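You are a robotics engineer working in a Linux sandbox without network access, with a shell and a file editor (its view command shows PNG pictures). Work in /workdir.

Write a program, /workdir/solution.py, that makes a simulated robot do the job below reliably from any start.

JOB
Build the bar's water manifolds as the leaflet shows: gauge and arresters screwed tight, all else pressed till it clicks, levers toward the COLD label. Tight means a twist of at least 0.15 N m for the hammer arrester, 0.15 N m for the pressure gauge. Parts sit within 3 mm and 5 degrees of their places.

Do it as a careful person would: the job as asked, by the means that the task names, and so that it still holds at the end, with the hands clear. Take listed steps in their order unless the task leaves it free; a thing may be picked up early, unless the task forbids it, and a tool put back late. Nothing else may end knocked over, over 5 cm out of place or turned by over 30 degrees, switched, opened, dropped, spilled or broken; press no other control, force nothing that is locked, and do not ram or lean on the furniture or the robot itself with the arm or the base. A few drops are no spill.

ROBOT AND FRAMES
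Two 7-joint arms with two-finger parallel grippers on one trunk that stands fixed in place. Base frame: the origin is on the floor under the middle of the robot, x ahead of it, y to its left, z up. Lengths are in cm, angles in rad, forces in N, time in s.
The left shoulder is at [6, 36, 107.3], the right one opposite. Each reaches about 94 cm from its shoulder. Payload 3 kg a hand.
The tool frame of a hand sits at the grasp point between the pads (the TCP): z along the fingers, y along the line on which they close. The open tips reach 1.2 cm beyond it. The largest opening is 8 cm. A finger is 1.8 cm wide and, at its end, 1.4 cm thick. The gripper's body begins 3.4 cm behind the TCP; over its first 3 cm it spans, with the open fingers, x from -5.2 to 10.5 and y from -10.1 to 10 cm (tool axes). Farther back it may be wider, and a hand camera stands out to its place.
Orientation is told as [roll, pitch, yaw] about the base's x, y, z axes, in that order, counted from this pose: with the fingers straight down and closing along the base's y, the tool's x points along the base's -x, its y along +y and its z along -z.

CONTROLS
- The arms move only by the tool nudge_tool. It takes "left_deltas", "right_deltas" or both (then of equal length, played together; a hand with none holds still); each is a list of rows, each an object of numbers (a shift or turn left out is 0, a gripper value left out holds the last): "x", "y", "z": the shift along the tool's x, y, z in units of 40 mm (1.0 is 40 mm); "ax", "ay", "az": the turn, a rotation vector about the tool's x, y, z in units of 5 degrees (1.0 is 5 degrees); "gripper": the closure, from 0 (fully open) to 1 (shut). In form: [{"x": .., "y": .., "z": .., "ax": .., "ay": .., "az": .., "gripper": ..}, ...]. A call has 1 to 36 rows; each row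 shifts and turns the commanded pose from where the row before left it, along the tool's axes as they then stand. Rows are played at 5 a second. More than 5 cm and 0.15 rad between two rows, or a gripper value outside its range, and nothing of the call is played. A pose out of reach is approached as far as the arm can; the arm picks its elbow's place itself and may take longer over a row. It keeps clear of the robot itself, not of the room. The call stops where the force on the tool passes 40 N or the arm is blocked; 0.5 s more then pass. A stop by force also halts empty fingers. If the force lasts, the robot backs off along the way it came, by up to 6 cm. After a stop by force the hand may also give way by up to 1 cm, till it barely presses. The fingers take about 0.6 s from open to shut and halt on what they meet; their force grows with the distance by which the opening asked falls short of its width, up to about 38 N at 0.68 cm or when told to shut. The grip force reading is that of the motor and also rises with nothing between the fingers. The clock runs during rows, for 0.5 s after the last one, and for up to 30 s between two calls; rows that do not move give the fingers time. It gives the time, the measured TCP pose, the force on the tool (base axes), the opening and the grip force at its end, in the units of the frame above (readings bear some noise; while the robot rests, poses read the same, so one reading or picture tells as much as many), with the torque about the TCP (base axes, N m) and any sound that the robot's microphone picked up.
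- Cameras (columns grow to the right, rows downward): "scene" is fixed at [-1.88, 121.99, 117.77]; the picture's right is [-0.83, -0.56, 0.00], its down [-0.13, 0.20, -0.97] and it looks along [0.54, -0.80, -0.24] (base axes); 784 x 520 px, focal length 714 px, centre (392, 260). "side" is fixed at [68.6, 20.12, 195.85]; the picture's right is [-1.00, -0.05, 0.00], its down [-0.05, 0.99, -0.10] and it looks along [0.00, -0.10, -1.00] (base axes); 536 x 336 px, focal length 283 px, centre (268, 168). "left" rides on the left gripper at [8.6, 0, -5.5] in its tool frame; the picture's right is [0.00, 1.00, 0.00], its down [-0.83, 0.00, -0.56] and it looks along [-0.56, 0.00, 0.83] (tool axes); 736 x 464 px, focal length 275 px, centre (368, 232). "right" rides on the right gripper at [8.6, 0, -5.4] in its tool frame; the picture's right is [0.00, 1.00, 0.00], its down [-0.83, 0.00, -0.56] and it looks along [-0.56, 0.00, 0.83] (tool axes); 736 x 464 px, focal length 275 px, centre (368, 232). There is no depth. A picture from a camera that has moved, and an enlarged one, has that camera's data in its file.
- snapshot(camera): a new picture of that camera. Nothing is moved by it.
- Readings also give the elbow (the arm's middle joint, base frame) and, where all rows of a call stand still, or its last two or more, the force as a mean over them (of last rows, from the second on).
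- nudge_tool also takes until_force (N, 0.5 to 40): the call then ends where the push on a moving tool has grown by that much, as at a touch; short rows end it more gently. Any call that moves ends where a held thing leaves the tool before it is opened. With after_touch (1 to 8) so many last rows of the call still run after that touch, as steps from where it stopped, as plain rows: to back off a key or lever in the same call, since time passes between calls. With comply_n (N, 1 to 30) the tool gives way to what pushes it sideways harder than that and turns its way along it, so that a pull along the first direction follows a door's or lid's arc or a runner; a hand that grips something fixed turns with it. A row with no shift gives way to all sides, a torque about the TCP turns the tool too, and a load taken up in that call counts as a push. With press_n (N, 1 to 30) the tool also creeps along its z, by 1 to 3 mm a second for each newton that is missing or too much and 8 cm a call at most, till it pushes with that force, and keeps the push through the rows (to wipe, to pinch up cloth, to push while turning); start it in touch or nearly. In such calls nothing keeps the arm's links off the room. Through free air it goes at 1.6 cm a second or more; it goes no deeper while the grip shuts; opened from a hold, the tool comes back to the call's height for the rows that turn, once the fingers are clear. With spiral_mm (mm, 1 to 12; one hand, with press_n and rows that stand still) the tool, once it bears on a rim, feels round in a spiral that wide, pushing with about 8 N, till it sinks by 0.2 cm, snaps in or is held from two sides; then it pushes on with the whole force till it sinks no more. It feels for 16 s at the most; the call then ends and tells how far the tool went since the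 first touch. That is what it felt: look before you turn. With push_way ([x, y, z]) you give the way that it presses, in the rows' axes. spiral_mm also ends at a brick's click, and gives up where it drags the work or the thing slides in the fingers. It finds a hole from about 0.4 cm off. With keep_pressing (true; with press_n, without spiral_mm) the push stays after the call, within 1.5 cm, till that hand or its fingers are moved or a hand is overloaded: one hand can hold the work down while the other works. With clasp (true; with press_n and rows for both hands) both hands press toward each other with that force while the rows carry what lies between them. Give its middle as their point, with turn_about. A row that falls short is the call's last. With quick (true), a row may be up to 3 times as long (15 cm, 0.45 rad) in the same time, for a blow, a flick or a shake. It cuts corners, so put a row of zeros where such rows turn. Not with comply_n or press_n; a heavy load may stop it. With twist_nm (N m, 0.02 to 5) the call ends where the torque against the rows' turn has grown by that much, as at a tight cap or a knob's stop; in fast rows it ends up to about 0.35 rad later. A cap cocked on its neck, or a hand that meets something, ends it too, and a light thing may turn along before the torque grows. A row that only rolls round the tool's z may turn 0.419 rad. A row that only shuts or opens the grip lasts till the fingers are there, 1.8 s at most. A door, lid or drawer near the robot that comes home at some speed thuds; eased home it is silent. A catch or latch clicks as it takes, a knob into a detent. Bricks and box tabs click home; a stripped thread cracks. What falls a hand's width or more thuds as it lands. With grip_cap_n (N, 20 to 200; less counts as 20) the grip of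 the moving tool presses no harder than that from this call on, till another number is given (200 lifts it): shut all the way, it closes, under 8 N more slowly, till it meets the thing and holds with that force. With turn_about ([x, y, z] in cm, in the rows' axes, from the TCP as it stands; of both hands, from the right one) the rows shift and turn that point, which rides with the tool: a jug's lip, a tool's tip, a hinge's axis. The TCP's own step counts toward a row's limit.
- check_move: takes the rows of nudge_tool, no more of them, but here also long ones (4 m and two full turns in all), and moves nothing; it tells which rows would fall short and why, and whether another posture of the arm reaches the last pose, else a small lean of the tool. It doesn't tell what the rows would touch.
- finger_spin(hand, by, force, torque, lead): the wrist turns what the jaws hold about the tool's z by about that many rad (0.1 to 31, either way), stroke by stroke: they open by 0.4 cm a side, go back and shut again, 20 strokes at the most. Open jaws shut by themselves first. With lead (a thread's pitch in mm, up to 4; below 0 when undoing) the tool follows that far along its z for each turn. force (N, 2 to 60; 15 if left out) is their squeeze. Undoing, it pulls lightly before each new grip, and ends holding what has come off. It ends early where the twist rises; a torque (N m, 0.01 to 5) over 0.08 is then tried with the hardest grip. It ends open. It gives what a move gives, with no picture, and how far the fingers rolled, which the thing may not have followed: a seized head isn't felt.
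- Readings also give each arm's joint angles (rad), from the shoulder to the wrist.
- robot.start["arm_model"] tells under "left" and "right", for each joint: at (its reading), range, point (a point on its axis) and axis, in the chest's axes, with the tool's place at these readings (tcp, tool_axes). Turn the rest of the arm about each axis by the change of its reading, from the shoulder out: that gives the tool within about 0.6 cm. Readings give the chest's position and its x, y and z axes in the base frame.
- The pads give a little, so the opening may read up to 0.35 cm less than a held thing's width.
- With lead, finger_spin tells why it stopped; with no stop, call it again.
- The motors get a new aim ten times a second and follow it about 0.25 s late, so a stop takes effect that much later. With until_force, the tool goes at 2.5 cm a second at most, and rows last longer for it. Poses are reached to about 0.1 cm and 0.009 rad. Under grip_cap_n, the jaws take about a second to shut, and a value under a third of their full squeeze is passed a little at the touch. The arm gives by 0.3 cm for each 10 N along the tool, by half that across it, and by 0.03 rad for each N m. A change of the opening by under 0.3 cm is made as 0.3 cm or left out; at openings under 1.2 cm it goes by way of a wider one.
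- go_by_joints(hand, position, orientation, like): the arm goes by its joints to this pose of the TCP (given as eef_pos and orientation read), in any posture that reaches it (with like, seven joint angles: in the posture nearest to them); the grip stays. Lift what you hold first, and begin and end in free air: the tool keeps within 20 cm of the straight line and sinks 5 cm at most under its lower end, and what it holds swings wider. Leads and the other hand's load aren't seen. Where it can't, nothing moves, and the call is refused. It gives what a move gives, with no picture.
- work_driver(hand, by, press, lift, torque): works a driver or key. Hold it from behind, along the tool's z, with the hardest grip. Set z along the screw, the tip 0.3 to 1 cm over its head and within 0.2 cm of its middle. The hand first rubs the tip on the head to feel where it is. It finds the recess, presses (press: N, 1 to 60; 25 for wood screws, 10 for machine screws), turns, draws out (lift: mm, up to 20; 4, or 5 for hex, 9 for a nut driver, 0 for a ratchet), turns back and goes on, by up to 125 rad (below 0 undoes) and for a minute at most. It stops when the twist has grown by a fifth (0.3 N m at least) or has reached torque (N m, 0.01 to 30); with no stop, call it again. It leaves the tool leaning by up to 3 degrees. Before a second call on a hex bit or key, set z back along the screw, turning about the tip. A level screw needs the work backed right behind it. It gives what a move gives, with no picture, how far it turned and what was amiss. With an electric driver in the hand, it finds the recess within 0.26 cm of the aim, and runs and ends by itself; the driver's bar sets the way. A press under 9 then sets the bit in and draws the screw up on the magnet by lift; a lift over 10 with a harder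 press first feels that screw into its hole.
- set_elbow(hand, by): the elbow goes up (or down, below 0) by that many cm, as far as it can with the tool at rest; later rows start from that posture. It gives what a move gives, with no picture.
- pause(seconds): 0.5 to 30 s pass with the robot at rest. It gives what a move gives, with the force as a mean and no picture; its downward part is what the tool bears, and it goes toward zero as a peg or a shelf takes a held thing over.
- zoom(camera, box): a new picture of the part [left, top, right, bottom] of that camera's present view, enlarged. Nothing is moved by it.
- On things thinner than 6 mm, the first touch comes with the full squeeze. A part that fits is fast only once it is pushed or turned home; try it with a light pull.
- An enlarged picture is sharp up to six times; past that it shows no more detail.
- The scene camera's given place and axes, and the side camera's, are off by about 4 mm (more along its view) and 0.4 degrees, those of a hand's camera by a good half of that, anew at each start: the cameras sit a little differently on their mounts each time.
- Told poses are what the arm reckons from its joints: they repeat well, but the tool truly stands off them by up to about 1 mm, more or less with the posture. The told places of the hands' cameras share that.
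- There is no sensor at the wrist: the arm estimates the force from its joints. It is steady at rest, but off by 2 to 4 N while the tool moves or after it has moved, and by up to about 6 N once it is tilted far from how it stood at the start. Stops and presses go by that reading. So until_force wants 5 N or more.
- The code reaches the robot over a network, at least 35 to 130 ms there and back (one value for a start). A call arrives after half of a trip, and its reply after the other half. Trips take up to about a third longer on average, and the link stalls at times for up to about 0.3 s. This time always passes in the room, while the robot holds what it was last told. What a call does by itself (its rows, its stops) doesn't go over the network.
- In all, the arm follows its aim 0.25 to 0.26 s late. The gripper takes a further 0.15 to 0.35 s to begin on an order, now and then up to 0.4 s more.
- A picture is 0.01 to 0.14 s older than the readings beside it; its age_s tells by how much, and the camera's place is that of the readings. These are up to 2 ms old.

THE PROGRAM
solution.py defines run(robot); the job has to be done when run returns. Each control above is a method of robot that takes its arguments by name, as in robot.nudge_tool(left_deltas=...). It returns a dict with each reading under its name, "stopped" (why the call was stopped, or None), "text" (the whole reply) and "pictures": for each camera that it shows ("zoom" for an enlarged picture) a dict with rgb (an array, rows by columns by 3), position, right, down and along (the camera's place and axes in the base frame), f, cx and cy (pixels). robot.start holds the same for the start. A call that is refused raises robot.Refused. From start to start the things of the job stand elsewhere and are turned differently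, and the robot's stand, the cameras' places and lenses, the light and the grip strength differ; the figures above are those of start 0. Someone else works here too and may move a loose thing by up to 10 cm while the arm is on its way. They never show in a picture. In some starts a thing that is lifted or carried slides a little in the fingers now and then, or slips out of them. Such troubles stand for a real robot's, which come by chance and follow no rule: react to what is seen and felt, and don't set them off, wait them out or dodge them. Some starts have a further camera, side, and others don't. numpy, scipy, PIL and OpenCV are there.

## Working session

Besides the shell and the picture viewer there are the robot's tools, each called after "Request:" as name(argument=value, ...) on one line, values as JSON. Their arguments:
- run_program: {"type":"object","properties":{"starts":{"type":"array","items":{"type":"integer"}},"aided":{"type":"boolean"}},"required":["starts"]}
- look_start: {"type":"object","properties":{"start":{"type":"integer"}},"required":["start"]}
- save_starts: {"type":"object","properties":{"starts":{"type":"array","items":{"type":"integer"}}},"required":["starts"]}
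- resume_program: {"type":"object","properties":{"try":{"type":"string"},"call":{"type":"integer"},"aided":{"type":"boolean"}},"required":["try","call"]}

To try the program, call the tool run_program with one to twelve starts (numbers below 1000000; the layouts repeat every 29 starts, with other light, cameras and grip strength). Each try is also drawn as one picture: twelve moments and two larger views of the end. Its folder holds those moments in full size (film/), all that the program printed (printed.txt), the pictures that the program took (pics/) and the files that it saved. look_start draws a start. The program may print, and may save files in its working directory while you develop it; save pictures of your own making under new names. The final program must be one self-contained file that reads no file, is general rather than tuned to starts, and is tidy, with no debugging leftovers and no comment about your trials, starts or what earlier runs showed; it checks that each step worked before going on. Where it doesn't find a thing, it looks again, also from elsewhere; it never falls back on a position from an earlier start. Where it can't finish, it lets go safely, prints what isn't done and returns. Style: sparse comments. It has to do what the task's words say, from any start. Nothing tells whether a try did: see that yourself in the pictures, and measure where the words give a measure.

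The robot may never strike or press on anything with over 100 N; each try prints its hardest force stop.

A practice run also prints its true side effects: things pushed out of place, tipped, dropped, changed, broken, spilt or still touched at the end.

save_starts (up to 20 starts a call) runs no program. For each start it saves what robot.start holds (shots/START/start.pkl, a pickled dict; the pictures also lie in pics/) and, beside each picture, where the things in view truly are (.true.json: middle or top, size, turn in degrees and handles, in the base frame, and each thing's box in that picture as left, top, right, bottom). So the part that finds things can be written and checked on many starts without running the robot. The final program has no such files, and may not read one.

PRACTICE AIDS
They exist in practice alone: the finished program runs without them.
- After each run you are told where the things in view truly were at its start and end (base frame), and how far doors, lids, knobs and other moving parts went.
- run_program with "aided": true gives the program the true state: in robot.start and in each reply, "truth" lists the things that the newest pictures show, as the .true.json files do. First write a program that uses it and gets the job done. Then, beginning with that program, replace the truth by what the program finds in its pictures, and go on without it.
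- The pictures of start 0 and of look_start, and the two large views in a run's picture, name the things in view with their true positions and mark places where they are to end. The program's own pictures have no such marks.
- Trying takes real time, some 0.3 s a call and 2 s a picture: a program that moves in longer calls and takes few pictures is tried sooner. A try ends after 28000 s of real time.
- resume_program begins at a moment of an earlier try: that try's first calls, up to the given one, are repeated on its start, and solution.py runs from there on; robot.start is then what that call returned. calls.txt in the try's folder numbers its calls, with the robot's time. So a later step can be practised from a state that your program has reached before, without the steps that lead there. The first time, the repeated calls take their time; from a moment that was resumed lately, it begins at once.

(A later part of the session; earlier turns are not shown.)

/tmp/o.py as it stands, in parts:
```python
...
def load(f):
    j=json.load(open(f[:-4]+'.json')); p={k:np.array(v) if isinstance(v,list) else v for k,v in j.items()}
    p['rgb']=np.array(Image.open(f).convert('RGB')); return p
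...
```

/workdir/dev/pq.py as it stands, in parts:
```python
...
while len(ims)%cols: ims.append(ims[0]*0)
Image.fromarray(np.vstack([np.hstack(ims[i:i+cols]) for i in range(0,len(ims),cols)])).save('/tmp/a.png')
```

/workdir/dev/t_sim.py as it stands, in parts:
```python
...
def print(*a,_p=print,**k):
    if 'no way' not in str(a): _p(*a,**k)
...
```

Request:
run_program(starts=[1012,1013,1014,1015,1016,1017,1018,1019,1020,1021,1022,1023])

```text
start 1012: the program ran to its end; ended at 1604 s after 796 calls; force stops 0; side effects: none; picture: runs/061_start1012/film.png
truly, at the start (base frame, cm): manifold board middle [74.8, 14.8, 75.3], turned -96.0 degrees; hot manifold middle [89.5, 44.3, 75.8], turned -6.0 degrees; hot valve middle [76.0, 56.8, 75.1], turned 6.0 degrees; pipe stub middle [74.0, -9.8, 79.0], turned -79.0 degrees; hot valve middle [59.5, 47.6, 75.1], turned -64.0 degrees; pipe stub middle [69.2, -16.8, 79.0], turned -79.0 degrees; hot valve middle [65.2, 62.2, 75.1], turned -108.0 degrees; pipe stub middle [76.3, -21.6, 79.0], turned -79.0 degrees; hammer arrester middle [57.1, -21.1, 75.3], turned -156.0 degrees; cold manifold middle [54.4, 25.2, 77.3], turned 74.0 degrees; cold valve middle [66.4, 55.2, 75.1], turned -93.0 degrees; pipe stub middle [68.1, -10.9, 79.0], turned -79.0 degrees; cold valve middle [57.8, 57.1, 75.1], turned 3.0 degrees; pipe stub middle [75.1, -15.7, 79.0], turned -79.0 degrees; cold valve middle [67.1, 38.1, 75.1], turned -76.0 degrees; pipe stub middle [70.4, -22.7, 79.0], turned -79.0 degrees
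truly, at the end (base frame, cm): manifold board middle [53.2, 13.4, 75.3], turned -88.0 degrees; hot manifold middle [57.3, 10.3, 79.1], turned -88.0 degrees; hot valve middle [56.6, 13.6, 83.4], turned -88.0 degrees; pipe stub middle [57.0, 19.1, 88.6], turned -73.0 degrees; hot valve middle [56.7, 8.0, 83.4], turned -88.0 degrees; pipe stub middle [57.2, 13.6, 88.6], turned -73.0 degrees; hot valve middle [56.3, 19.0, 83.4], turned -87.0 degrees; pipe stub middle [57.3, 8.0, 88.6], turned -72.0 degrees; hammer arrester middle [57.7, 1.4, 84.5], turned 36.0 degrees; cold manifold middle [49.2, 13.3, 79.1], turned -88.0 degrees; cold valve middle [48.6, 13.3, 83.4], turned -89.0 degrees; pipe stub middle [49.0, 18.8, 88.6], turned -73.0 degrees; cold valve middle [48.4, 18.8, 83.4], turned -88.0 degrees; pipe stub middle [49.2, 13.3, 88.6], turned -73.0 degrees; cold valve middle [48.8, 7.8, 83.4], turned -88.0 degrees; pipe stub middle [49.4, 7.8, 88.6], turned -73.0 degrees
the cold manifold has to go the other way round
Both manifolds are built.

start 1013: the program ran to its end; ended at 1387 s after 611 calls; force stops 0; side effects: none; picture: runs/061_start1013/film.png
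truly, at the start (base frame, cm): manifold board middle [70.0, -5.0, 75.3], turned -90.0 degrees; hot manifold middle [85.4, 28.3, 75.8], turned -15.0 degrees; hot valve middle [48.6, 8.0, 75.1], turned 80.0 degrees; pipe stub middle [77.2, -34.9, 79.0], turned -85.0 degrees; hot valve middle [55.4, 29.3, 75.1], turned 168.0 degrees; pipe stub middle [71.8, -41.4, 79.0], turned -85.0 degrees; hot valve middle [69.8, 27.5, 75.1], turned -6.0 degrees; pipe stub middle [78.3, -46.8, 79.0], turned -85.0 degrees; hammer arrester middle [54.4, -17.8, 75.3], turned 169.0 degrees; cold manifold middle [56.1, 3.4, 77.3], turned 92.0 degrees; cold valve middle [84.0, 5.2, 75.1], turned -89.0 degrees; pipe stub middle [71.2, -35.4, 79.0], turned -85.0 degrees; cold valve middle [71.6, 40.4, 75.1], turned -18.0 degrees; pipe stub middle [77.8, -40.8, 79.0], turned -85.0 degrees; cold valve middle [65.1, 18.6, 75.1], turned 5.0 degrees; pipe stub middle [72.3, -47.3, 79.0], turned -85.0 degrees
truly, at the end (base frame, cm): manifold board middle [70.0, -5.0, 75.3], turned -90.0 degrees; hot manifold middle [74.0, -8.3, 79.1], turned -90.0 degrees; hot valve middle [73.4, -5.0, 83.4], turned -91.0 degrees; pipe stub middle [74.0, 0.5, 88.6], turned -90.0 degrees; hot valve middle [73.3, 0.5, 83.4], turned -89.0 degrees; pipe stub middle [74.0, -5.0, 88.6], turned -89.0 degrees; hot valve middle [73.4, -10.5, 83.4], turned -88.0 degrees; pipe stub middle [74.1, -10.5, 88.6], turned -89.0 degrees; hammer arrester middle [66.1, -17.3, 84.5], turned -60.0 degrees; cold manifold middle [66.0, -5.1, 79.1], turned -89.0 degrees; cold valve middle [65.4, -10.6, 83.4], turned -91.0 degrees; pipe stub middle [66.0, 0.4, 88.6], turned -89.0 degrees; cold valve middle [65.4, -5.1, 83.4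], turned -89.0 degrees; pipe stub middle [66.0, -5.1, 88.6], turned -74.0 degrees; cold valve middle [65.3, 0.4, 83.4], turned -89.0 degrees; pipe stub middle [66.1, -10.6, 88.6], turned -89.0 degrees
the cold manifold has to go the other way round
Both manifolds are built.

start 1014: the program ran to its end; ended at 1386 s after 645 calls; force stops 0; side effects: none; picture: runs/061_start1014/film.png
truly, at the start (base frame, cm): manifold board middle [75.9, 2.8, 75.3], turned -87.0 degrees; hot manifold middle [68.5, 47.5, 75.8], turned 115.0 degrees; hot valve middle [52.4, 29.5, 75.1], turned 20.0 degrees; pipe stub middle [77.1, -21.9, 79.0], turned -90.0 degrees; hot valve middle [61.7, 29.1, 75.1], turned -107.0 degrees; pipe stub middle [71.1, -27.9, 79.0], turned -90.0 degrees; hot valve middle [76.5, 29.5, 75.1], turned 79.0 degrees; pipe stub middle [77.1, -33.9, 79.0], turned -90.0 degrees; hammer arrester middle [68.7, -43.2, 75.3], turned 147.0 degrees; cold manifold middle [50.9, 1.6, 77.3], turned -91.0 degrees; cold valve middle [59.3, 19.0, 75.1], turned -143.0 degrees; pipe stub middle [71.1, -21.9, 79.0], turned -90.0 degrees; cold valve middle [61.5, 10.5, 75.1], turned -63.0 degrees; pipe stub middle [77.1, -27.9, 79.0], turned -90.0 degrees; cold valve middle [54.8, 53.5, 75.1], turned -69.0 degrees; pipe stub middle [71.1, -33.9, 79.0], turned -90.0 degrees
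truly, at the end (base frame, cm): manifold board middle [60.4, 4.4, 75.3], turned -92.0 degrees; hot manifold middle [64.3, 1.0, 79.1], turned -92.0 degrees; hot valve middle [63.6, -1.2, 83.4], turned -93.0 degrees; pipe stub middle [64.6, 9.7, 88.6], turned -93.0 degrees; hot valve middle [63.7, 4.3, 83.4], turned -92.0 degrees; pipe stub middle [64.4, 4.2, 88.6], turned -92.0 degrees; hot valve middle [63.9, 9.8, 83.4], turned -92.0 degrees; pipe stub middle [64.2, -1.3, 88.6], turned -92.0 degrees; hammer arrester middle [63.9, -8.0, 84.5], turned -52.0 degrees; cold manifold middle [56.4, 4.6, 79.1], turned -92.0 degrees; cold valve middle [55.8, 4.6, 83.4], turned -92.0 degrees; pipe stub middle [56.6, 10.1, 88.6], turned -93.0 degrees; cold valve middle [55.6, -0.9, 83.4], turned -93.0 degrees; pipe stub middle [56.2, -1.1, 88.6], turned -92.0 degrees; cold valve middle [56.0, 10.1, 83.4], turned -91.0 degrees; pipe stub middle [56.4, 4.6, 88.6], turned -92.0 degrees
the fingers did not get down beside the hot valve
Both manifolds are built.

start 1015: the program ran to its end; ended at 1533 s after 712 calls; force stops 0; side effects: none; picture: runs/061_start1015/film.png
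truly, at the start (base frame, cm): manifold board middle [78.4, 3.1, 75.3], turned -87.0 degrees; hot manifold middle [94.2, 37.9, 75.8], turned -3.0 degrees; hot valve middle [60.2, 33.0, 75.1], turned -156.0 degrees; pipe stub middle [80.7, -24.0, 79.0], turned -115.0 degrees; hot valve middle [71.8, 28.6, 75.1], turned 70.0 degrees; pipe stub middle [72.7, -26.8, 79.0], turned -115.0 degrees; hot valve middle [80.0, 29.0, 75.1], turned -178.0 degrees; pipe stub middle [75.6, -34.8, 79.0], turned -115.0 degrees; hammer arrester middle [62.7, -17.4, 75.3], turned -77.0 degrees; cold manifold middle [61.9, 9.1, 77.3], turned 97.0 degrees; cold valve middle [79.7, 60.0, 75.1], turned -48.0 degrees; pipe stub middle [75.3, -21.4, 79.0], turned -115.0 degrees; cold valve middle [65.3, 43.4, 75.1], turned -98.0 degrees; pipe stub middle [78.1, -29.4, 79.0], turned -115.0 degrees; cold valve middle [90.1, 50.1, 75.1], turned 59.0 degrees; pipe stub middle [70.1, -32.2, 79.0], turned -115.0 degrees
truly, at the end (base frame, cm): manifold board middle [65.2, 3.3, 75.3], turned -85.0 degrees; hot manifold middle [69.5, 0.4, 79.1], turned -85.0 degrees; hot valve middle [69.0, -1.9, 83.4], turned -85.0 degrees; pipe stub middle [68.8, 9.2, 88.6], turned -116.0 degrees; hot valve middle [68.1, 9.1, 83.4], turned -86.0 degrees; pipe stub middle [69.2, 3.7, 88.6], turned -116.0 degrees; hot valve middle [68.6, 3.6, 83.4], turned -85.0 degrees; pipe stub middle [69.7, -1.8, 88.6], turned -115.0 degrees; hammer arrester middle [70.2, -8.5, 84.5], turned 108.0 degrees; cold manifold middle [61.2, 3.0, 79.1], turned -85.0 degrees; cold valve middle [61.0, -2.5, 83.4], turned -86.0 degrees; pipe stub middle [60.8, 8.5, 88.6], turned -115.0 degrees; cold valve middle [60.6, 3.0, 83.4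], turned -85.0 degrees; pipe stub middle [61.2, 3.0, 88.6], turned -115.0 degrees; cold valve middle [60.2, 8.5, 83.4], turned -87.0 degrees; pipe stub middle [61.7, -2.5, 88.6], turned -115.0 degrees
the cold manifold has been moved
the cold manifold has to go the other way round
the gauge does not sit in the right hand as it should
the fingers did not get down beside the cold valve
the fingers did not get down beside the cold valve
the fingers did not get down beside the cold valve
Both manifolds are built.

start 1016: the program ran to its end; ended at 1408 s after 631 calls; force stops 0; side effects: none; picture: runs/061_start1016/film.png
truly, at the start (base frame, cm): manifold board middle [68.2, 12.7, 75.3], turned -92.0 degrees; hot manifold middle [82.4, 44.5, 75.8], turned -3.0 degrees; hot valve middle [66.0, 46.0, 75.1], turned -22.0 degrees; pipe stub middle [84.6, -13.8, 79.0], turned -98.0 degrees; hot valve middle [47.2, 12.9, 75.1], turned 110.0 degrees; pipe stub middle [77.9, -18.9, 79.0], turned -98.0 degrees; hot valve middle [74.4, 58.0, 75.1], turned -9.0 degrees; pipe stub middle [83.0, -25.7, 79.0], turned -98.0 degrees; hammer arrester middle [68.8, -12.8, 75.3], turned 135.0 degrees; cold manifold middle [54.7, 13.6, 77.3], turned -91.0 degrees; cold valve middle [54.8, 35.7, 75.1], turned -19.0 degrees; pipe stub middle [78.7, -13.0, 79.0], turned -98.0 degrees; cold valve middle [83.0, 30.2, 75.1], turned -50.0 degrees; pipe stub middle [83.8, -19.7, 79.0], turned -98.0 degrees; cold valve middle [61.7, 56.6, 75.1], turned 0.0 degrees; pipe stub middle [77.1, -24.9, 79.0], turned -98.0 degrees
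truly, at the end (base frame, cm): manifold board middle [54.4, 12.7, 75.3], turned -89.0 degrees; hot manifold middle [58.4, 9.5, 79.1], turned -89.0 degrees; hot valve middle [57.7, 12.8, 83.4], turned -89.0 degrees; pipe stub middle [58.5, 7.3, 88.6], turned -104.0 degrees; hot valve middle [57.8, 7.3, 83.4], turned -91.0 degrees; pipe stub middle [58.3, 18.3, 88.6], turned -104.0 degrees; hot valve middle [57.7, 18.3, 83.4], turned -90.0 degrees; pipe stub middle [58.4, 12.8, 88.6], turned -104.0 degrees; hammer arrester middle [58.6, 0.6, 84.5], turned -45.0 degrees; cold manifold middle [50.4, 12.7, 79.1], turned -89.0 degrees; cold valve middle [49.8, 12.7, 83.4], turned -90.0 degrees; pipe stub middle [50.3, 18.2, 88.6], turned -104.0 degrees; cold valve middle [49.7, 18.2, 83.4], turned -89.0 degrees; pipe stub middle [50.4, 7.2, 88.6], turned -89.0 degrees; cold valve middle [49.8, 7.2, 83.4], turned -90.0 degrees; pipe stub middle [50.4, 12.7, 88.6], turned -104.0 degrees
the hot manifold is not where it was
the arrester slipped out of the right hand
Both manifolds are built.

start 1017: the program ran to its end; ended at 1494 s after 673 calls; force stops 0; side effects: none; picture: runs/061_start1017/film.png
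truly, at the start (base frame, cm): manifold board middle [67.7, -6.0, 75.3], turned -85.0 degrees; hot manifold middle [78.3, 35.0, 75.8], turned -129.0 degrees; hot valve middle [62.0, 19.1, 75.1], turned 62.0 degrees; pipe stub middle [72.1, -34.1, 79.0], turned -85.0 degrees; hot valve middle [84.3, 1.3, 75.1], turned -130.0 degrees; pipe stub middle [66.7, -40.7, 79.0], turned -85.0 degrees; hot valve middle [48.0, 19.7, 75.1], turned -168.0 degrees; pipe stub middle [73.2, -46.1, 79.0], turned -85.0 degrees; hammer arrester middle [50.1, -25.7, 75.3], turned -29.0 degrees; cold manifold middle [49.4, -5.4, 77.3], turned -92.0 degrees; cold valve middle [72.7, 19.8, 75.1], turned -90.0 degrees; pipe stub middle [66.1, -34.7, 79.0], turned -85.0 degrees; cold valve middle [52.9, 29.5, 75.1], turned -32.0 degrees; pipe stub middle [72.7, -40.1, 79.0], turned -85.0 degrees; cold valve middle [56.7, 37.7, 75.1], turned -76.0 degrees; pipe stub middle [67.3, -46.6, 79.0], turned -85.0 degrees
truly, at the end (base frame, cm): manifold board middle [67.5, -6.2, 75.3], turned -86.0 degrees; hot manifold middle [71.7, -9.2, 79.1], turned -86.0 degrees; hot valve middle [71.2, -11.5, 83.4], turned -85.0 degrees; pipe stub middle [71.1, -0.5, 88.6], turned -87.0 degrees; hot valve middle [70.5, -0.5, 83.4], turned -87.0 degrees; pipe stub middle [71.5, -5.9, 88.6], turned -86.0 degrees; hot valve middle [70.8, -6.0, 83.4], turned -86.0 degrees; pipe stub middle [71.8, -11.4, 88.6], turned -86.0 degrees; hammer arrester middle [72.2, -18.1, 84.5], turned -55.0 degrees; cold manifold middle [63.5, -6.5, 79.1], turned -86.0 degrees; cold valve middle [63.2, -12.0, 83.4], turned -86.0 degrees; pipe stub middle [63.1, -1.0, 88.6], turned -86.0 degrees; cold valve middle [62.9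, -6.5, 83.4], turned -86.0 degrees; pipe stub middle [63.5, -6.5, 88.6], turned -87.0 degrees; cold valve middle [62.5, -1.0, 83.4], turned -87.0 degrees; pipe stub middle [63.9, -11.9, 88.6], turned -86.0 degrees
the cold valve slipped out of the left hand
the cold valve has to go the other way round
the cold valve slipped out of the left hand
Both manifolds are built.

start 1018: the program ran to its end; ended at 1353 s after 601 calls; force stops 0; side effects: none; picture: runs/061_start1018/film.png
truly, at the start (base frame, cm): manifold board middle [70.5, -5.7, 75.3], turned -88.0 degrees; hot manifold middle [86.0, 33.5, 75.8], turned -54.0 degrees; hot valve middle [85.8, -7.3, 75.1], turned 20.0 degrees; pipe stub middle [82.5, -33.4, 79.0], turned -70.0 degrees; hot valve middle [49.5, -6.6, 75.1], turned -41.0 degrees; pipe stub middle [78.9, -41.1, 79.0], turned -70.0 degrees; hot valve middle [61.4, 26.3, 75.1], turned 27.0 degrees; pipe stub middle [86.5, -44.7, 79.0], turned -70.0 degrees; hammer arrester middle [64.4, -34.3, 75.3], turned -50.0 degrees; cold manifold middle [56.3, -6.5, 77.3], turned -89.0 degrees; cold valve middle [50.9, 24.7, 75.1], turned 160.0 degrees; pipe stub middle [76.8, -35.4, 79.0], turned -70.0 degrees; cold valve middle [60.5, 17.5, 75.1], turned 81.0 degrees; pipe stub middle [84.5, -39.0, 79.0], turned -70.0 degrees; cold valve middle [53.6, 37.8, 75.1], turned 78.0 degrees; pipe stub middle [80.9, -46.7, 79.0], turned -70.0 degrees
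truly, at the end (base frame, cm): manifold board middle [70.3, -5.7, 75.3], turned -89.0 degrees; hot manifold middle [74.4, -8.8, 79.1], turned -89.0 degrees; hot valve middle [73.6, -0.1, 83.4], turned -89.0 degrees; pipe stub middle [74.3, -0.1, 88.6], turned -75.0 degrees; hot valve middle [73.7, -5.6, 83.4], turned -89.0 degrees; pipe stub middle [74.3, -5.6, 88.6], turned -59.0 degrees; hot valve middle [73.8, -11.1, 83.4], turned -90.0 degrees; pipe stub middle [74.4, -11.1, 88.6], turned -75.0 degrees; hammer arrester middle [66.5, -17.9, 84.5], turned -85.0 degrees; cold manifold middle [66.3, -5.7, 79.1], turned -89.0 degrees; cold valve middle [65.7, -5.7, 83.4], turned -89.0 degrees; pipe stub middle [66.2, -0.2, 88.6], turned -74.0 degrees; cold valve middle [65.6, -0.2, 83.4], turned -89.0 degrees; pipe stub middle [66.4, -11.2, 88.6], turned -74.0 degrees; cold valve middle [65.8, -11.2, 83.4], turned -88.0 degrees; pipe stub middle [66.3, -5.7, 88.6], turned -74.0 degrees
Both manifolds are built.

start 1019: the program ran to its end; ended at 1351 s after 608 calls; force stops 0; side effects: none; picture: runs/061_start1019/film.png
truly, at the start (base frame, cm): manifold board middle [69.8, 4.3, 75.3], turned -90.0 degrees; hot manifold middle [82.0, 44.4, 75.8], turned 92.0 degrees; hot valve middle [57.8, 28.0, 75.1], turned 50.0 degrees; pipe stub middle [81.7, -25.3, 79.0], turned -116.0 degrees; hot valve middle [66.4, 48.0, 75.1], turned 67.0 degrees; pipe stub middle [73.7, -28.1, 79.0], turned -116.0 degrees; hot valve middle [72.7, 37.0, 75.1], turned -97.0 degrees; pipe stub middle [76.5, -36.1, 79.0], turned -116.0 degrees; hammer arrester middle [50.0, -14.5, 75.3], turned -115.0 degrees; cold manifold middle [51.7, 7.5, 77.3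], turned -100.0 degrees; cold valve middle [76.9, 28.2, 75.1], turned 83.0 degrees; pipe stub middle [76.3, -22.7, 79.0], turned -116.0 degrees; cold valve middle [52.0, 44.1, 75.1], turned 26.0 degrees; pipe stub middle [79.1, -30.7, 79.0], turned -116.0 degrees; cold valve middle [52.5, 35.8, 75.1], turned 75.0 degrees; pipe stub middle [71.1, -33.5, 79.0], turned -116.0 degrees
truly, at the end (base frame, cm): manifold board middle [59.9, 6.2, 75.3], turned -91.0 degrees; hot manifold middle [63.8, 2.9, 79.1], turned -92.0 degrees; hot valve middle [63.3, 6.2, 83.4], turned -92.0 degrees; pipe stub middle [91.8, -7.0, 74.9], turned -174.0 degrees; hot valve middle [63.5, 11.6, 83.4], turned -91.0 degrees; pipe stub middle [64.1, 11.6, 88.6], turned -121.0 degrees; hot valve middle [63.2, 0.7, 83.4], turned -92.0 degrees; pipe stub middle [64.0, 6.2, 88.6], turned -121.0 degrees; hammer arrester middle [55.6, -5.9, 84.5], turned 44.0 degrees; cold manifold middle [55.9, 6.3, 79.1], turned -91.0 degrees; cold valve middle [55.4, 11.8, 83.4], turned -91.0 degrees; pipe stub middle [56.1, 11.8, 88.6], turned -121.0 degrees; cold valve middle [55.3, 6.3, 83.4], turned -90.0 degrees; pipe stub middle [55.8, 0.8, 88.6], turned -121.0 degrees; cold valve middle [55.2, 0.9, 83.4], turned -93.0 degrees; pipe stub middle [55.9, 6.3, 88.6], turned -122.0 degrees
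the hot stub slipped out of the right hand
no way to go on with cold stub or hot stub
no way to go on with cold stub or hot stub
no way to go on with cold stub or hot stub
Not done: 1 x hot stub not fitted

start 1020: the program ran to its end; ended at 1455 s after 654 calls; force stops 0; side effects: none; picture: runs/061_start1020/film.png
truly, at the start (base frame, cm): manifold board middle [73.6, 9.8, 75.3], turned -85.0 degrees; hot manifold middle [89.5, 47.1, 75.8], turned -14.0 degrees; hot valve middle [61.9, 36.9, 75.1], turned 121.0 degrees; pipe stub middle [79.3, -15.8, 79.0], turned -77.0 degrees; hot valve middle [91.9, 30.2, 75.1], turned -137.0 degrees; pipe stub middle [74.8, -23.0, 79.0], turned -77.0 degrees; hot valve middle [70.4, 44.3, 75.1], turned 82.0 degrees; pipe stub middle [82.0, -27.5, 79.0], turned -77.0 degrees; hammer arrester middle [64.5, -33.8, 75.3], turned -136.0 degrees; cold manifold middle [58.3, 6.8, 77.3], turned -96.0 degrees; cold valve middle [50.6, 27.7, 75.1], turned 64.0 degrees; pipe stub middle [73.5, -17.2, 79.0], turned -77.0 degrees; cold valve middle [61.8, 44.7, 75.1], turned -53.0 degrees; pipe stub middle [80.7, -21.7, 79.0], turned -77.0 degrees; cold valve middle [56.3, 59.9, 75.1], turned -114.0 degrees; pipe stub middle [76.2, -28.9, 79.0], turned -77.0 degrees
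truly, at the end (base frame, cm): manifold board middle [55.8, 9.7, 75.3], turned -85.0 degrees; hot manifold middle [60.1, 6.8, 79.1], turned -85.0 degrees; hot valve middle [59.2, 10.0, 83.4], turned -85.0 degrees; pipe stub middle [59.2, 15.5, 88.6], turned -70.0 degrees; hot valve middle [58.6, 15.5, 83.4], turned -85.0 degrees; pipe stub middle [59.8, 10.1, 88.6], turned -71.0 degrees; hot valve middle [59.7, 4.5, 83.4], turned -84.0 degrees; pipe stub middle [60.3, 4.6, 88.6], turned -55.0 degrees; hammer arrester middle [52.9, -2.8, 84.5], turned -70.0 degrees; cold manifold middle [51.8, 9.4, 79.1], turned -85.0 degrees; cold valve middle [51.7, 3.8, 83.4], turned -83.0 degrees; pipe stub middle [51.4, 14.8, 88.6], turned -70.0 degrees; cold valve middle [51.2, 9.3, 83.4], turned -85.0 degrees; pipe stub middle [51.8, 9.4, 88.6], turned -70.0 degrees; cold valve middle [50.7, 14.8, 83.4], turned -85.0 degrees; pipe stub middle [52.3, 3.9, 88.6], turned -70.0 degrees
the arrester is not where it was
the hot stub slipped out of the right hand
Both manifolds are built.

start 1021: the program ran to its end; ended at 1463 s after 653 calls; force stops 0; side effects: none; picture: runs/061_start1021/film.png
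truly, at the start (base frame, cm): manifold board middle [73.4, -6.1, 75.3], turned -91.0 degrees; hot manifold middle [68.4, 32.0, 75.8], turned -88.0 degrees; hot valve middle [47.8, 1.5, 75.1], turned -68.0 degrees; pipe stub middle [72.1, -31.2, 79.0], turned -91.0 degrees; hot valve middle [52.9, 13.0, 75.1], turned -13.0 degrees; pipe stub middle [66.0, -37.1, 79.0], turned -91.0 degrees; hot valve middle [53.4, 34.5, 75.1], turned 7.0 degrees; pipe stub middle [71.9, -43.2, 79.0], turned -91.0 degrees; hammer arrester middle [89.2, -35.4, 75.3], turned 1.0 degrees; cold manifold middle [59.5, -6.7, 77.3], turned 89.0 degrees; cold valve middle [51.7, 45.2, 75.1], turned 59.0 degrees; pipe stub middle [66.1, -31.1, 79.0], turned -91.0 degrees; cold valve middle [84.4, 28.0, 75.1], turned -93.0 degrees; pipe stub middle [72.0, -37.2, 79.0], turned -91.0 degrees; cold valve middle [53.8, 25.0, 75.1], turned 129.0 degrees; pipe stub middle [65.9, -43.1, 79.0], turned -91.0 degrees
truly, at the end (base frame, cm): manifold board middle [67.5, -4.5, 75.3], turned -93.0 degrees; hot manifold middle [71.4, -7.9, 79.1], turned -93.0 degrees; hot valve middle [70.9, -4.6, 83.4], turned -92.0 degrees; pipe stub middle [71.8, 0.8, 88.6], turned -93.0 degrees; hot valve middle [70.6, -10.1, 83.4], turned -91.0 degrees; pipe stub middle [71.5, -4.7, 88.6], turned -93.0 degrees; hot valve middle [71.2, 0.9, 83.4], turned -93.0 degrees; pipe stub middle [71.3, -10.1, 88.6], turned -93.0 degrees; hammer arrester middle [62.9, -16.5, 84.5], turned -74.0 degrees; cold manifold middle [63.5, -4.3, 79.1], turned -93.0 degrees; cold valve middle [62.6, -9.7, 83.4], turned -93.0 degrees; pipe stub middle [63.8, 1.2, 88.6], turned -92.0 degrees; cold valve middle [63.2, 1.3, 83.4],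 turned -93.0 degrees; pipe stub middle [63.5, -4.3, 88.6], turned -93.0 degrees; cold valve middle [62.9, -4.2, 83.4], turned -93.0 degrees; pipe stub middle [63.3, -9.8, 88.6], turned -92.0 degrees
the cold manifold has to go the other way round
Both manifolds are built.

start 1022: the program ran to its end; ended at 1434 s after 623 calls; force stops 0; side effects: none; picture: runs/061_start1022/film.png
truly, at the start (base frame, cm): manifold board middle [72.2, -3.7, 75.3], turned -90.0 degrees; hot manifold middle [83.5, 24.5, 75.8], turned 175.0 degrees; hot valve middle [64.5, 24.1, 75.1], turned 138.0 degrees; pipe stub middle [75.9, -29.6, 79.0], turned -80.0 degrees; hot valve middle [49.8, 23.5, 75.1], turned -74.0 degrees; pipe stub middle [71.1, -36.6, 79.0], turned -80.0 degrees; hot valve middle [50.1, 30.2, 75.1], turned -102.0 degrees; pipe stub middle [78.1, -41.4, 79.0], turned -80.0 degrees; hammer arrester middle [86.5, -26.1, 75.3], turned 103.0 degrees; cold manifold middle [54.8, -9.3, 77.3], turned 86.0 degrees; cold valve middle [53.5, 10.1, 75.1], turned 85.0 degrees; pipe stub middle [70.0, -30.7, 79.0], turned -80.0 degrees; cold valve middle [50.1, 43.4, 75.1], turned -59.0 degrees; pipe stub middle [77.0, -35.5, 79.0], turned -80.0 degrees; cold valve middle [61.5, 36.6, 75.1], turned 143.0 degrees; pipe stub middle [72.2, -42.5, 79.0], turned -80.0 degrees
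truly, at the end (base frame, cm): manifold board middle [64.5, -3.7, 75.3], turned -87.0 degrees; hot manifold middle [68.7, -6.7, 79.1], turned -87.0 degrees; hot valve middle [67.9, -3.5, 83.4], turned -86.0 degrees; pipe stub middle [68.2, 2.0, 88.6], turned -87.0 degrees; hot valve middle [67.6, 2.0, 83.4], turned -87.0 degrees; pipe stub middle [68.5, -3.5, 88.6], turned -72.0 degrees; hot valve middle [68.2, -9.0, 83.4], turned -88.0 degrees; pipe stub middle [68.9, -8.9, 88.6], turned -71.0 degrees; hammer arrester middle [61.3, -16.1, 84.5], turned -57.0 degrees; cold manifold middle [60.6, -3.9, 79.1], turned -87.0 degrees; cold valve middle [59.6, 1.5, 83.4], turned -88.0 degrees; pipe stub middle [60.2, 1.6, 88.6], turned -86.0 degrees; cold valve middle [59.9, -3.9, 83.4], turned -88.0 degrees; pipe stub middle [60.6, -3.9, 88.6], turned -87.0 degrees; cold valve middle [60.3, -9.4, 83.4], turned -88.0 degrees; pipe stub middle [60.9, -9.4, 88.6], turned -57.0 degrees
the cold manifold has to go the other way round
Both manifolds are built.

start 1023: the program ran to its end; ended at 1346 s after 630 calls; force stops 0; side effects: none; picture: runs/061_start1023/film.png
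truly, at the start (base frame, cm): manifold board middle [73.2, 14.9, 75.3], turned -86.0 degrees; hot manifold middle [65.5, 58.3, 75.8], turned 95.0 degrees; hot valve middle [90.7, 44.0, 75.1], turned 48.0 degrees; pipe stub middle [87.6, -15.7, 79.0], turned -115.0 degrees; hot valve middle [80.3, 52.1, 75.1], turned 17.0 degrees; pipe stub middle [79.7, -18.6, 79.0], turned -115.0 degrees; hot valve middle [54.4, 52.5, 75.1], turned -62.0 degrees; pipe stub middle [82.6, -26.6, 79.0], turned -115.0 degrees; hammer arrester middle [60.0, -1.0, 75.3], turned 90.0 degrees; cold manifold middle [51.7, 9.8, 77.3], turned -81.0 degrees; cold valve middle [55.7, 67.5, 75.1], turned 64.0 degrees; pipe stub middle [82.2, -13.1, 79.0], turned -115.0 degrees; cold valve middle [75.1, 42.3, 75.1], turned -136.0 degrees; pipe stub middle [85.1, -21.1, 79.0], turned -115.0 degrees; cold valve middle [52.2, 44.9, 75.1], turned -90.0 degrees; pipe stub middle [77.2, -24.1, 79.0], turned -115.0 degrees
truly, at the end (base frame, cm): manifold board middle [53.6, 12.6, 75.3], turned -90.0 degrees; hot manifold middle [57.6, 9.3, 79.1], turned -90.0 degrees; hot valve middle [57.0, 18.1, 83.4], turned -91.0 degrees; pipe stub middle [57.5, 7.0, 88.6], turned -121.0 degrees; hot valve middle [56.9, 12.6, 83.4], turned -91.0 degrees; pipe stub middle [57.6, 18.1, 88.6], turned -120.0 degrees; hot valve middle [56.9, 7.1, 83.4], turned -91.0 degrees; pipe stub middle [57.5, 12.6, 88.6], turned -121.0 degrees; hammer arrester middle [49.5, 0.4, 84.5], turned 53.0 degrees; cold manifold middle [49.6, 12.6, 79.1], turned -90.0 degrees; cold valve middle [48.9, 12.5, 83.4], turned -89.0 degrees; pipe stub middle [49.5, 12.6, 88.6], turned -120.0 degrees; cold valve middle [48.9, 7.0,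 83.4], turned -89.0 degrees; pipe stub middle [49.5, 7.0, 88.6], turned -120.0 degrees; cold valve middle [48.9, 18.1, 83.4], turned -91.0 degrees; pipe stub middle [49.6, 18.1, 88.6], turned -120.0 degrees
Both manifolds are built.
```

View /workdir/runs/061_start1019/film.png

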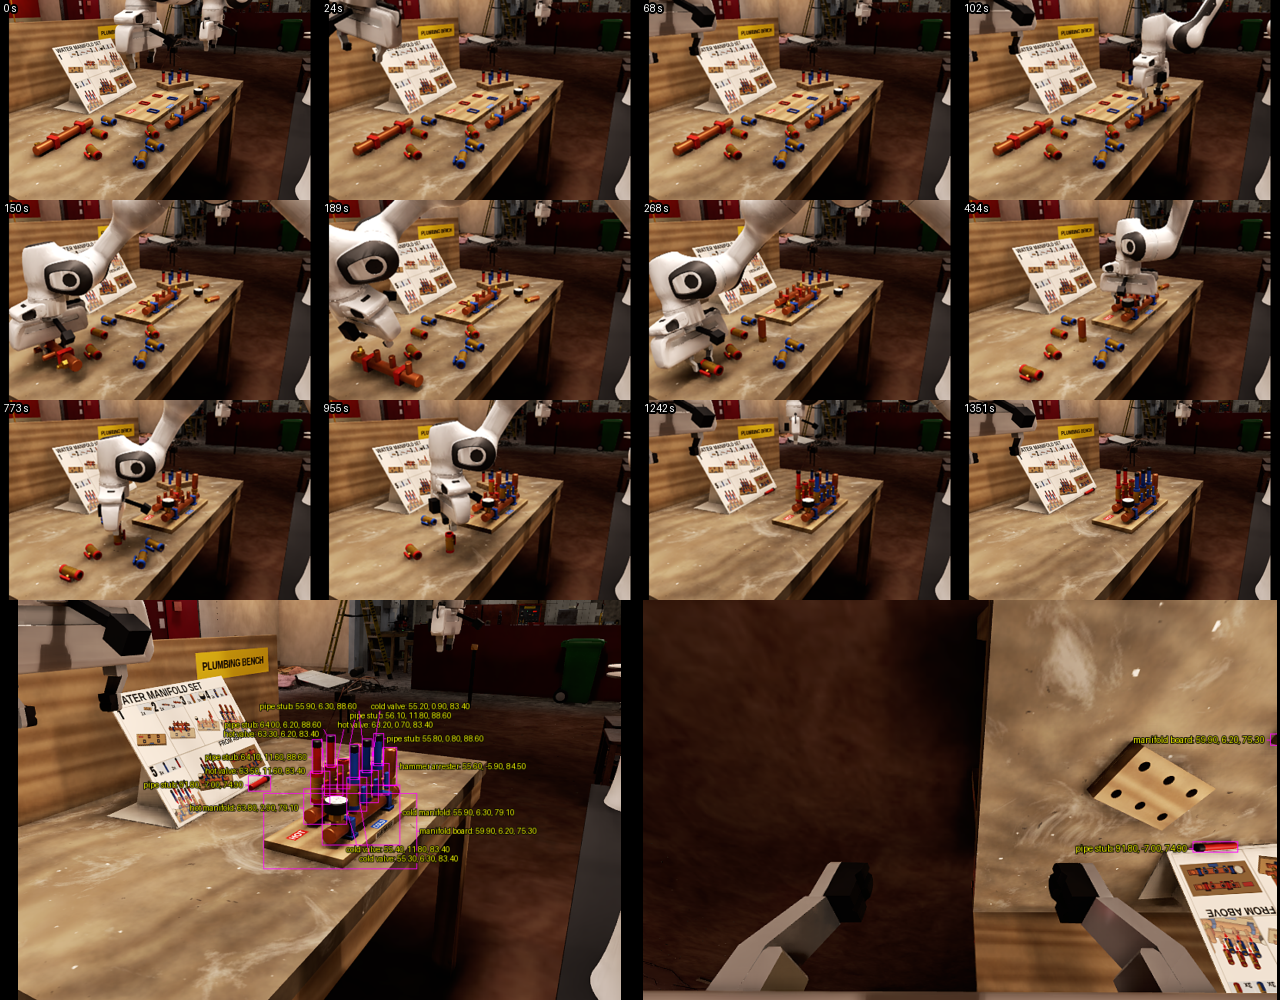

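```bash
cd /workdir; sed -n '/^def handles/,/^def rate/p' src/g_plan.py; sed -n '1,60p' src/g_plan.py | sed -n '11,58p'; python - <<'E'
import pickle,numpy as np
np.set_printoptions(precision=1,suppress=True)
f,m=pickle.load(open('/workdir/dev/found4.pkl','rb'))
for k,T in f[:2]: print(k,T[:3,3],T[:3,0])
E
tail -32 runs/061_start1019/calls.txt | tr '\n' ';'
```

```text
def handles(part):
    """Where the fingers can close on the part as it lies: (middle, closing direction, width)."""
    if part.family == "manifold":
        shafts = [(pose((x, 0, 2.15)) @ ALONG_X, 3.0) for x in np.arange(14.4, part.cloud[:, 0].min() + 0.5, -1.8)]
        shafts += [(pose((x, 0, 5.4)), 1.57) for x in OUTLETS]
    else:
        heights, width = SHAFTS.get(part.family, ((2.6,), 4.6))
        shafts = [(pose(Z * z), width) for z in heights]
    for at, width in shafts:
        middle, axis = (part.T @ at)[:3, 3], (part.T @ at)[:3, 2]
        for spin in np.arange(28) * np.pi / 14:
            yield middle, rot(axis * spin) @ unit(np.cross(axis, Z + 1e-6 * X)), width
    for way in (1, -1) if part.family == "valve" else ():
        yield part.T[:3, 3], way * part.T[:3, 2], 6.1


def free_grips(part):
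    """Grips for a part that lies anyhow; bite is how far the pads reach past the handle's middle."""
    back, centre = inv(part.T), part.middle()
    for middle, y, width in handles(part):
        if abs(y[2]) < 0.45:
            x = unit(np.cross(Z, y))
            R, cost = np.c_[x, y, np.cross(x, y)], 3 + 3 * abs(y[2]) + ((middle - centre) ** 2).sum() / 16
            for pitch, bite in product(np.arange(-60, 61, 12) * DEG, (1.0, 0.65, 0.3)):
                lift = 1.2 * np.cos(pitch) + 0.9 * abs(np.sin(pitch)) - bite
                G = back @ pose(middle - lift * R[:, 2], R @ rot(Y * pitch))
                yield from (Grip(G, width, cost + 2.5 - bite - slack, slack=slack) for slack in (1.5, 0.6))


GRIPS = {"cold manifold": list(manifold_grips("cold manifold", 0, (-8.8, 8.8))),
         "hot manifold": list(manifold_grips("hot manifold", 3.3, (-2.75, 8.8))),
         "valve": list(valve_grips()),
         "stub": list(round_grips("hot stub", 1.82, 0.82, 7.6, [(4.2, 1.56), (1.6, 1.56)], 0.25)),
         "arrester": list(round_grips("arrester", 2.52, 1.28, 6.6, [(4.6, 2.52), (2.8, 2.52)], 0)),
         "gauge": list(round_grips("gauge", 4.5, 2.3, 2.9, [(-0.15, 2.4)], 0))}
GRIPS["board"] = [g._replace(tool=SEATS[row + " manifold"][0] @ g.tool) for row in ROWS
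                  for g in GRIPS["cold manifold"] if g.fits]


class Ground:
    """The heights of what stands on the bench, each widened by a choice of margins (cm)."""
    LO, SHAPE, CELL = np.array([10.0, -90.0]), (460, 740), 0.25

    def __init__(self, things):
        top, self.maps = np.full(self.SHAPE, BENCH, np.float32), {}
        for thing in things:
            points = apply(thing.T, thing.cloud)
            np.maximum.at(top.reshape(-1), self.index(points), points[:, 2].astype(np.float32))
        for k in range(1, 35):
            top = cv2.dilate(top, cv2.getStructuringElement(cv2.MORPH_RECT if k % 2 else cv2.MORPH_CROSS, (3, 3)))
            if k * self.CELL in (0.25, 0.75, 1.5, 2.5, 3.5, 6.5, 8.5):
                self.maps[k * self.CELL] = top

    @classmethod
    def index(cls, points):
        cells = ((points[..., :2] - cls.LO) / cls.CELL).astype(np.int32)
        return np.clip(cells[..., 0], 0, cls.SHAPE[0] - 1) * cls.SHAPE[1] + np.clip(cells[..., 1], 0, cls.SHAPE[1] - 1)

    def top(self, points, margin):
        return self.maps[margin].reshape(-1)[self.index(points)]

    def room(self, points, margin):
        return (points[..., 2] - self.top(points, margin)).min(-1)

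    def arm_room(self, balls):
        return np.minimum(self.room(balls, 3.5) - 6, self.room(balls, 6.5) - 3)


def rate(hand, tools, openings, ground, bare):

def hull_points(solids, pitch):
    points = np.vstack([scan(solids, np.eye(4), pitch, [X, -X, Y, -Y, Z])[0]] + [s.v for s in solids])
    return points[np.unique(np.round(points / pitch * 1.5), axis=0, return_index=True)[1]]


FINGER = hull_points([box((-0.9, 0, -0.7), (0.9, 1.45, 1.2), HIDDEN), box((-1.1, 0.4, -3.4), (1.1, 2.6, -2.4), HIDDEN),
                      box((-1, 0.3, -2.4), (1, 2.0, -1.3), HIDDEN)], 0.7)
BODY = hull_points([block([(3, 10.2, -11), (2.6, 10.2, -6), (1.9, 10.2, -3.4)], HIDDEN),
                    box((-5.25, -1.6, -8.1), (-3.1, 1.6, -4.4), HIDDEN), box((-2, -11, -16), (2, 11, -11), HIDDEN),
                    lathe([(4.6, -17), (4.6, -11)], HIDDEN, sides=12), box((3, -0.8, -10), (8, 0.8, -7), HIDDEN),
                    block([(0.95, 1.3, -1.35), (0.95, 1.3, 1.35)], HIDDEN, pose((9.35, 0, -6.63), rot(Y * 56 * DEG)))],
                   1.3)


def finger_points(openings):
    one = FINGER + np.reshape(openings, (-1, 1, 1)) / 2 * Y
    return np.concatenate([one, one * (1, -1, 1)], 1)


def opening(grip):
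    return min(8, grip.width / np.cos(grip.skew) + 2.6 * abs(np.tan(grip.skew)) + grip.slack)


def clear_of(kind, G, width):
    """Whether the hand at G touches the part nowhere but between its pads."""
    points = apply(G, np.vstack([*finger_points([width + 0.25, width + 1.5]), BODY]))
    return not any((points @ s.n.T < s.d + 0.08).all(1).any() for s in SOLIDS[kind])


def grasps(at, spins, leans, height, lying):
    """Tool poses on a round handle along z; lying is how high its axis is when it lies on the bench."""
    for spin, lean, side in product(spins, [a * DEG for a in leans], (1, -1)):
        if lean or side > 0:
            c, s = np.cos(lean), np.sin(lean)
            ahead = max(1.2 * c + 0.9 * s, 1.0)
            off = max(0, 1.2 * s + 0.9 * abs(c) + 0.22 - lying) * (lean > 20 * DEG)
            yield at @ turn(Z * spin) @ pose((side * off, 0, height(ahead))) @ turn(Y * side * lean) @ DOWNWARD, lean


def pinch(rest, handle, yaw, roll, pitch, width):
    """The tool, open to that width, as low over a handle of a lying part as the bench allows."""
    R = rot(Z * yaw) @ rot(X * roll) @ rot(Y * pitch) @ DOWN
    up, handle = rot(Z * yaw) @ rot(X * roll) @ Z, apply(rest, handle)
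    low = apply(pose(handle, R), finger_points([width])[0])[:, 2].min()
    return inv(rest) @ pose(handle + up * (0.2 - low) / up[2], R)


leaflet [91.5  4.3 74.8] [ 0.9  0.1 -0.5]
board [69.7  4.3 74. ] [-0. -1.  0.]
577 1292.1 s nudge_tool;578 1296.0 s nudge_tool;579 1297.8 s nudge_tool;580 1299.5 s nudge_tool;581 1301.3 s nudge_tool;582 1302.9 s nudge_tool;583 1304.0 s nudge_tool;584 1308.2 s nudge_tool;585 1308.2 s snapshot;586 1310.9 s nudge_tool;587 1313.3 s nudge_tool;588 1314.4 s nudge_tool;589 1315.2 s nudge_tool;590 1315.9 s nudge_tool;591 1321.4 s nudge_tool;592 1322.3 s nudge_tool;593 1322.4 s snapshot;594 1324.0 s nudge_tool;595 1327.8 s nudge_tool;596 1329.6 s nudge_tool;597 1331.4 s nudge_tool;598 1333.1 s nudge_tool;599 1334.7 s nudge_tool;600 1335.9 s nudge_tool;601 1338.0 s nudge_tool;602 1339.2 s nudge_tool;603 1341.3 s nudge_tool;604 1342.6 s nudge_tool;605 1344.6 s nudge_tool;606 1345.8 s nudge_tool;607 1346.7 s nudge_tool;608 1351.2 s nudge_tool;
```

```bash
cd /workdir; ls runs/061_start1012/film | tr '\n' ' '; cat > /tmp/ends.py <<'E'
import sys,glob,json,cv2,numpy as np
from PIL import Image
ims=[]
for d in sorted(glob.glob('/workdir/runs/%s_start*'%sys.argv[1])):
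    fs=sorted(glob.glob(d+'/film/*.png')); f=[x for x in fs if 'scene' in x and 'end' not in x] or fs
    im=np.array(Image.open(f[-1]).convert('RGB')).astype(int)
    blue=(im[...,2]>im[...,0]+25)&(im[...,2]>im[...,1]+15)
    k=cv2.blur(blue.astype(np.float32),(60,60)); k[:im.shape[0]//4]=0; y,x=np.unravel_index(k.argmax(),k.shape)
    x=int(np.clip(x,95,im.shape[1]-95)); y=int(np.clip(y,65,im.shape[0]-85))
    c=cv2.resize(im[y-65:y+85,x-95:x+95].astype(np.uint8),None,fx=2.1,fy=2.1,interpolation=cv2.INTER_CUBIC)
    cv2.putText(c,d.split('start')[-1],(4,18),0,.6,(255,255,0),2); ims.append(c)
Image.fromarray(np.vstack([np.hstack(ims[i:i+4]) for i in range(0,12,4)])).save('/tmp/a.png')
E
python /tmp/ends.py 061
```

```text
00_0s.png 01_37s.png 02_83s.png 03_146s.png 04_209s.png 05_298s.png 06_417s.png 07_694s.png 08_978s.png 09_1207s.png 10_1411s.png 11_1604s.png 
```

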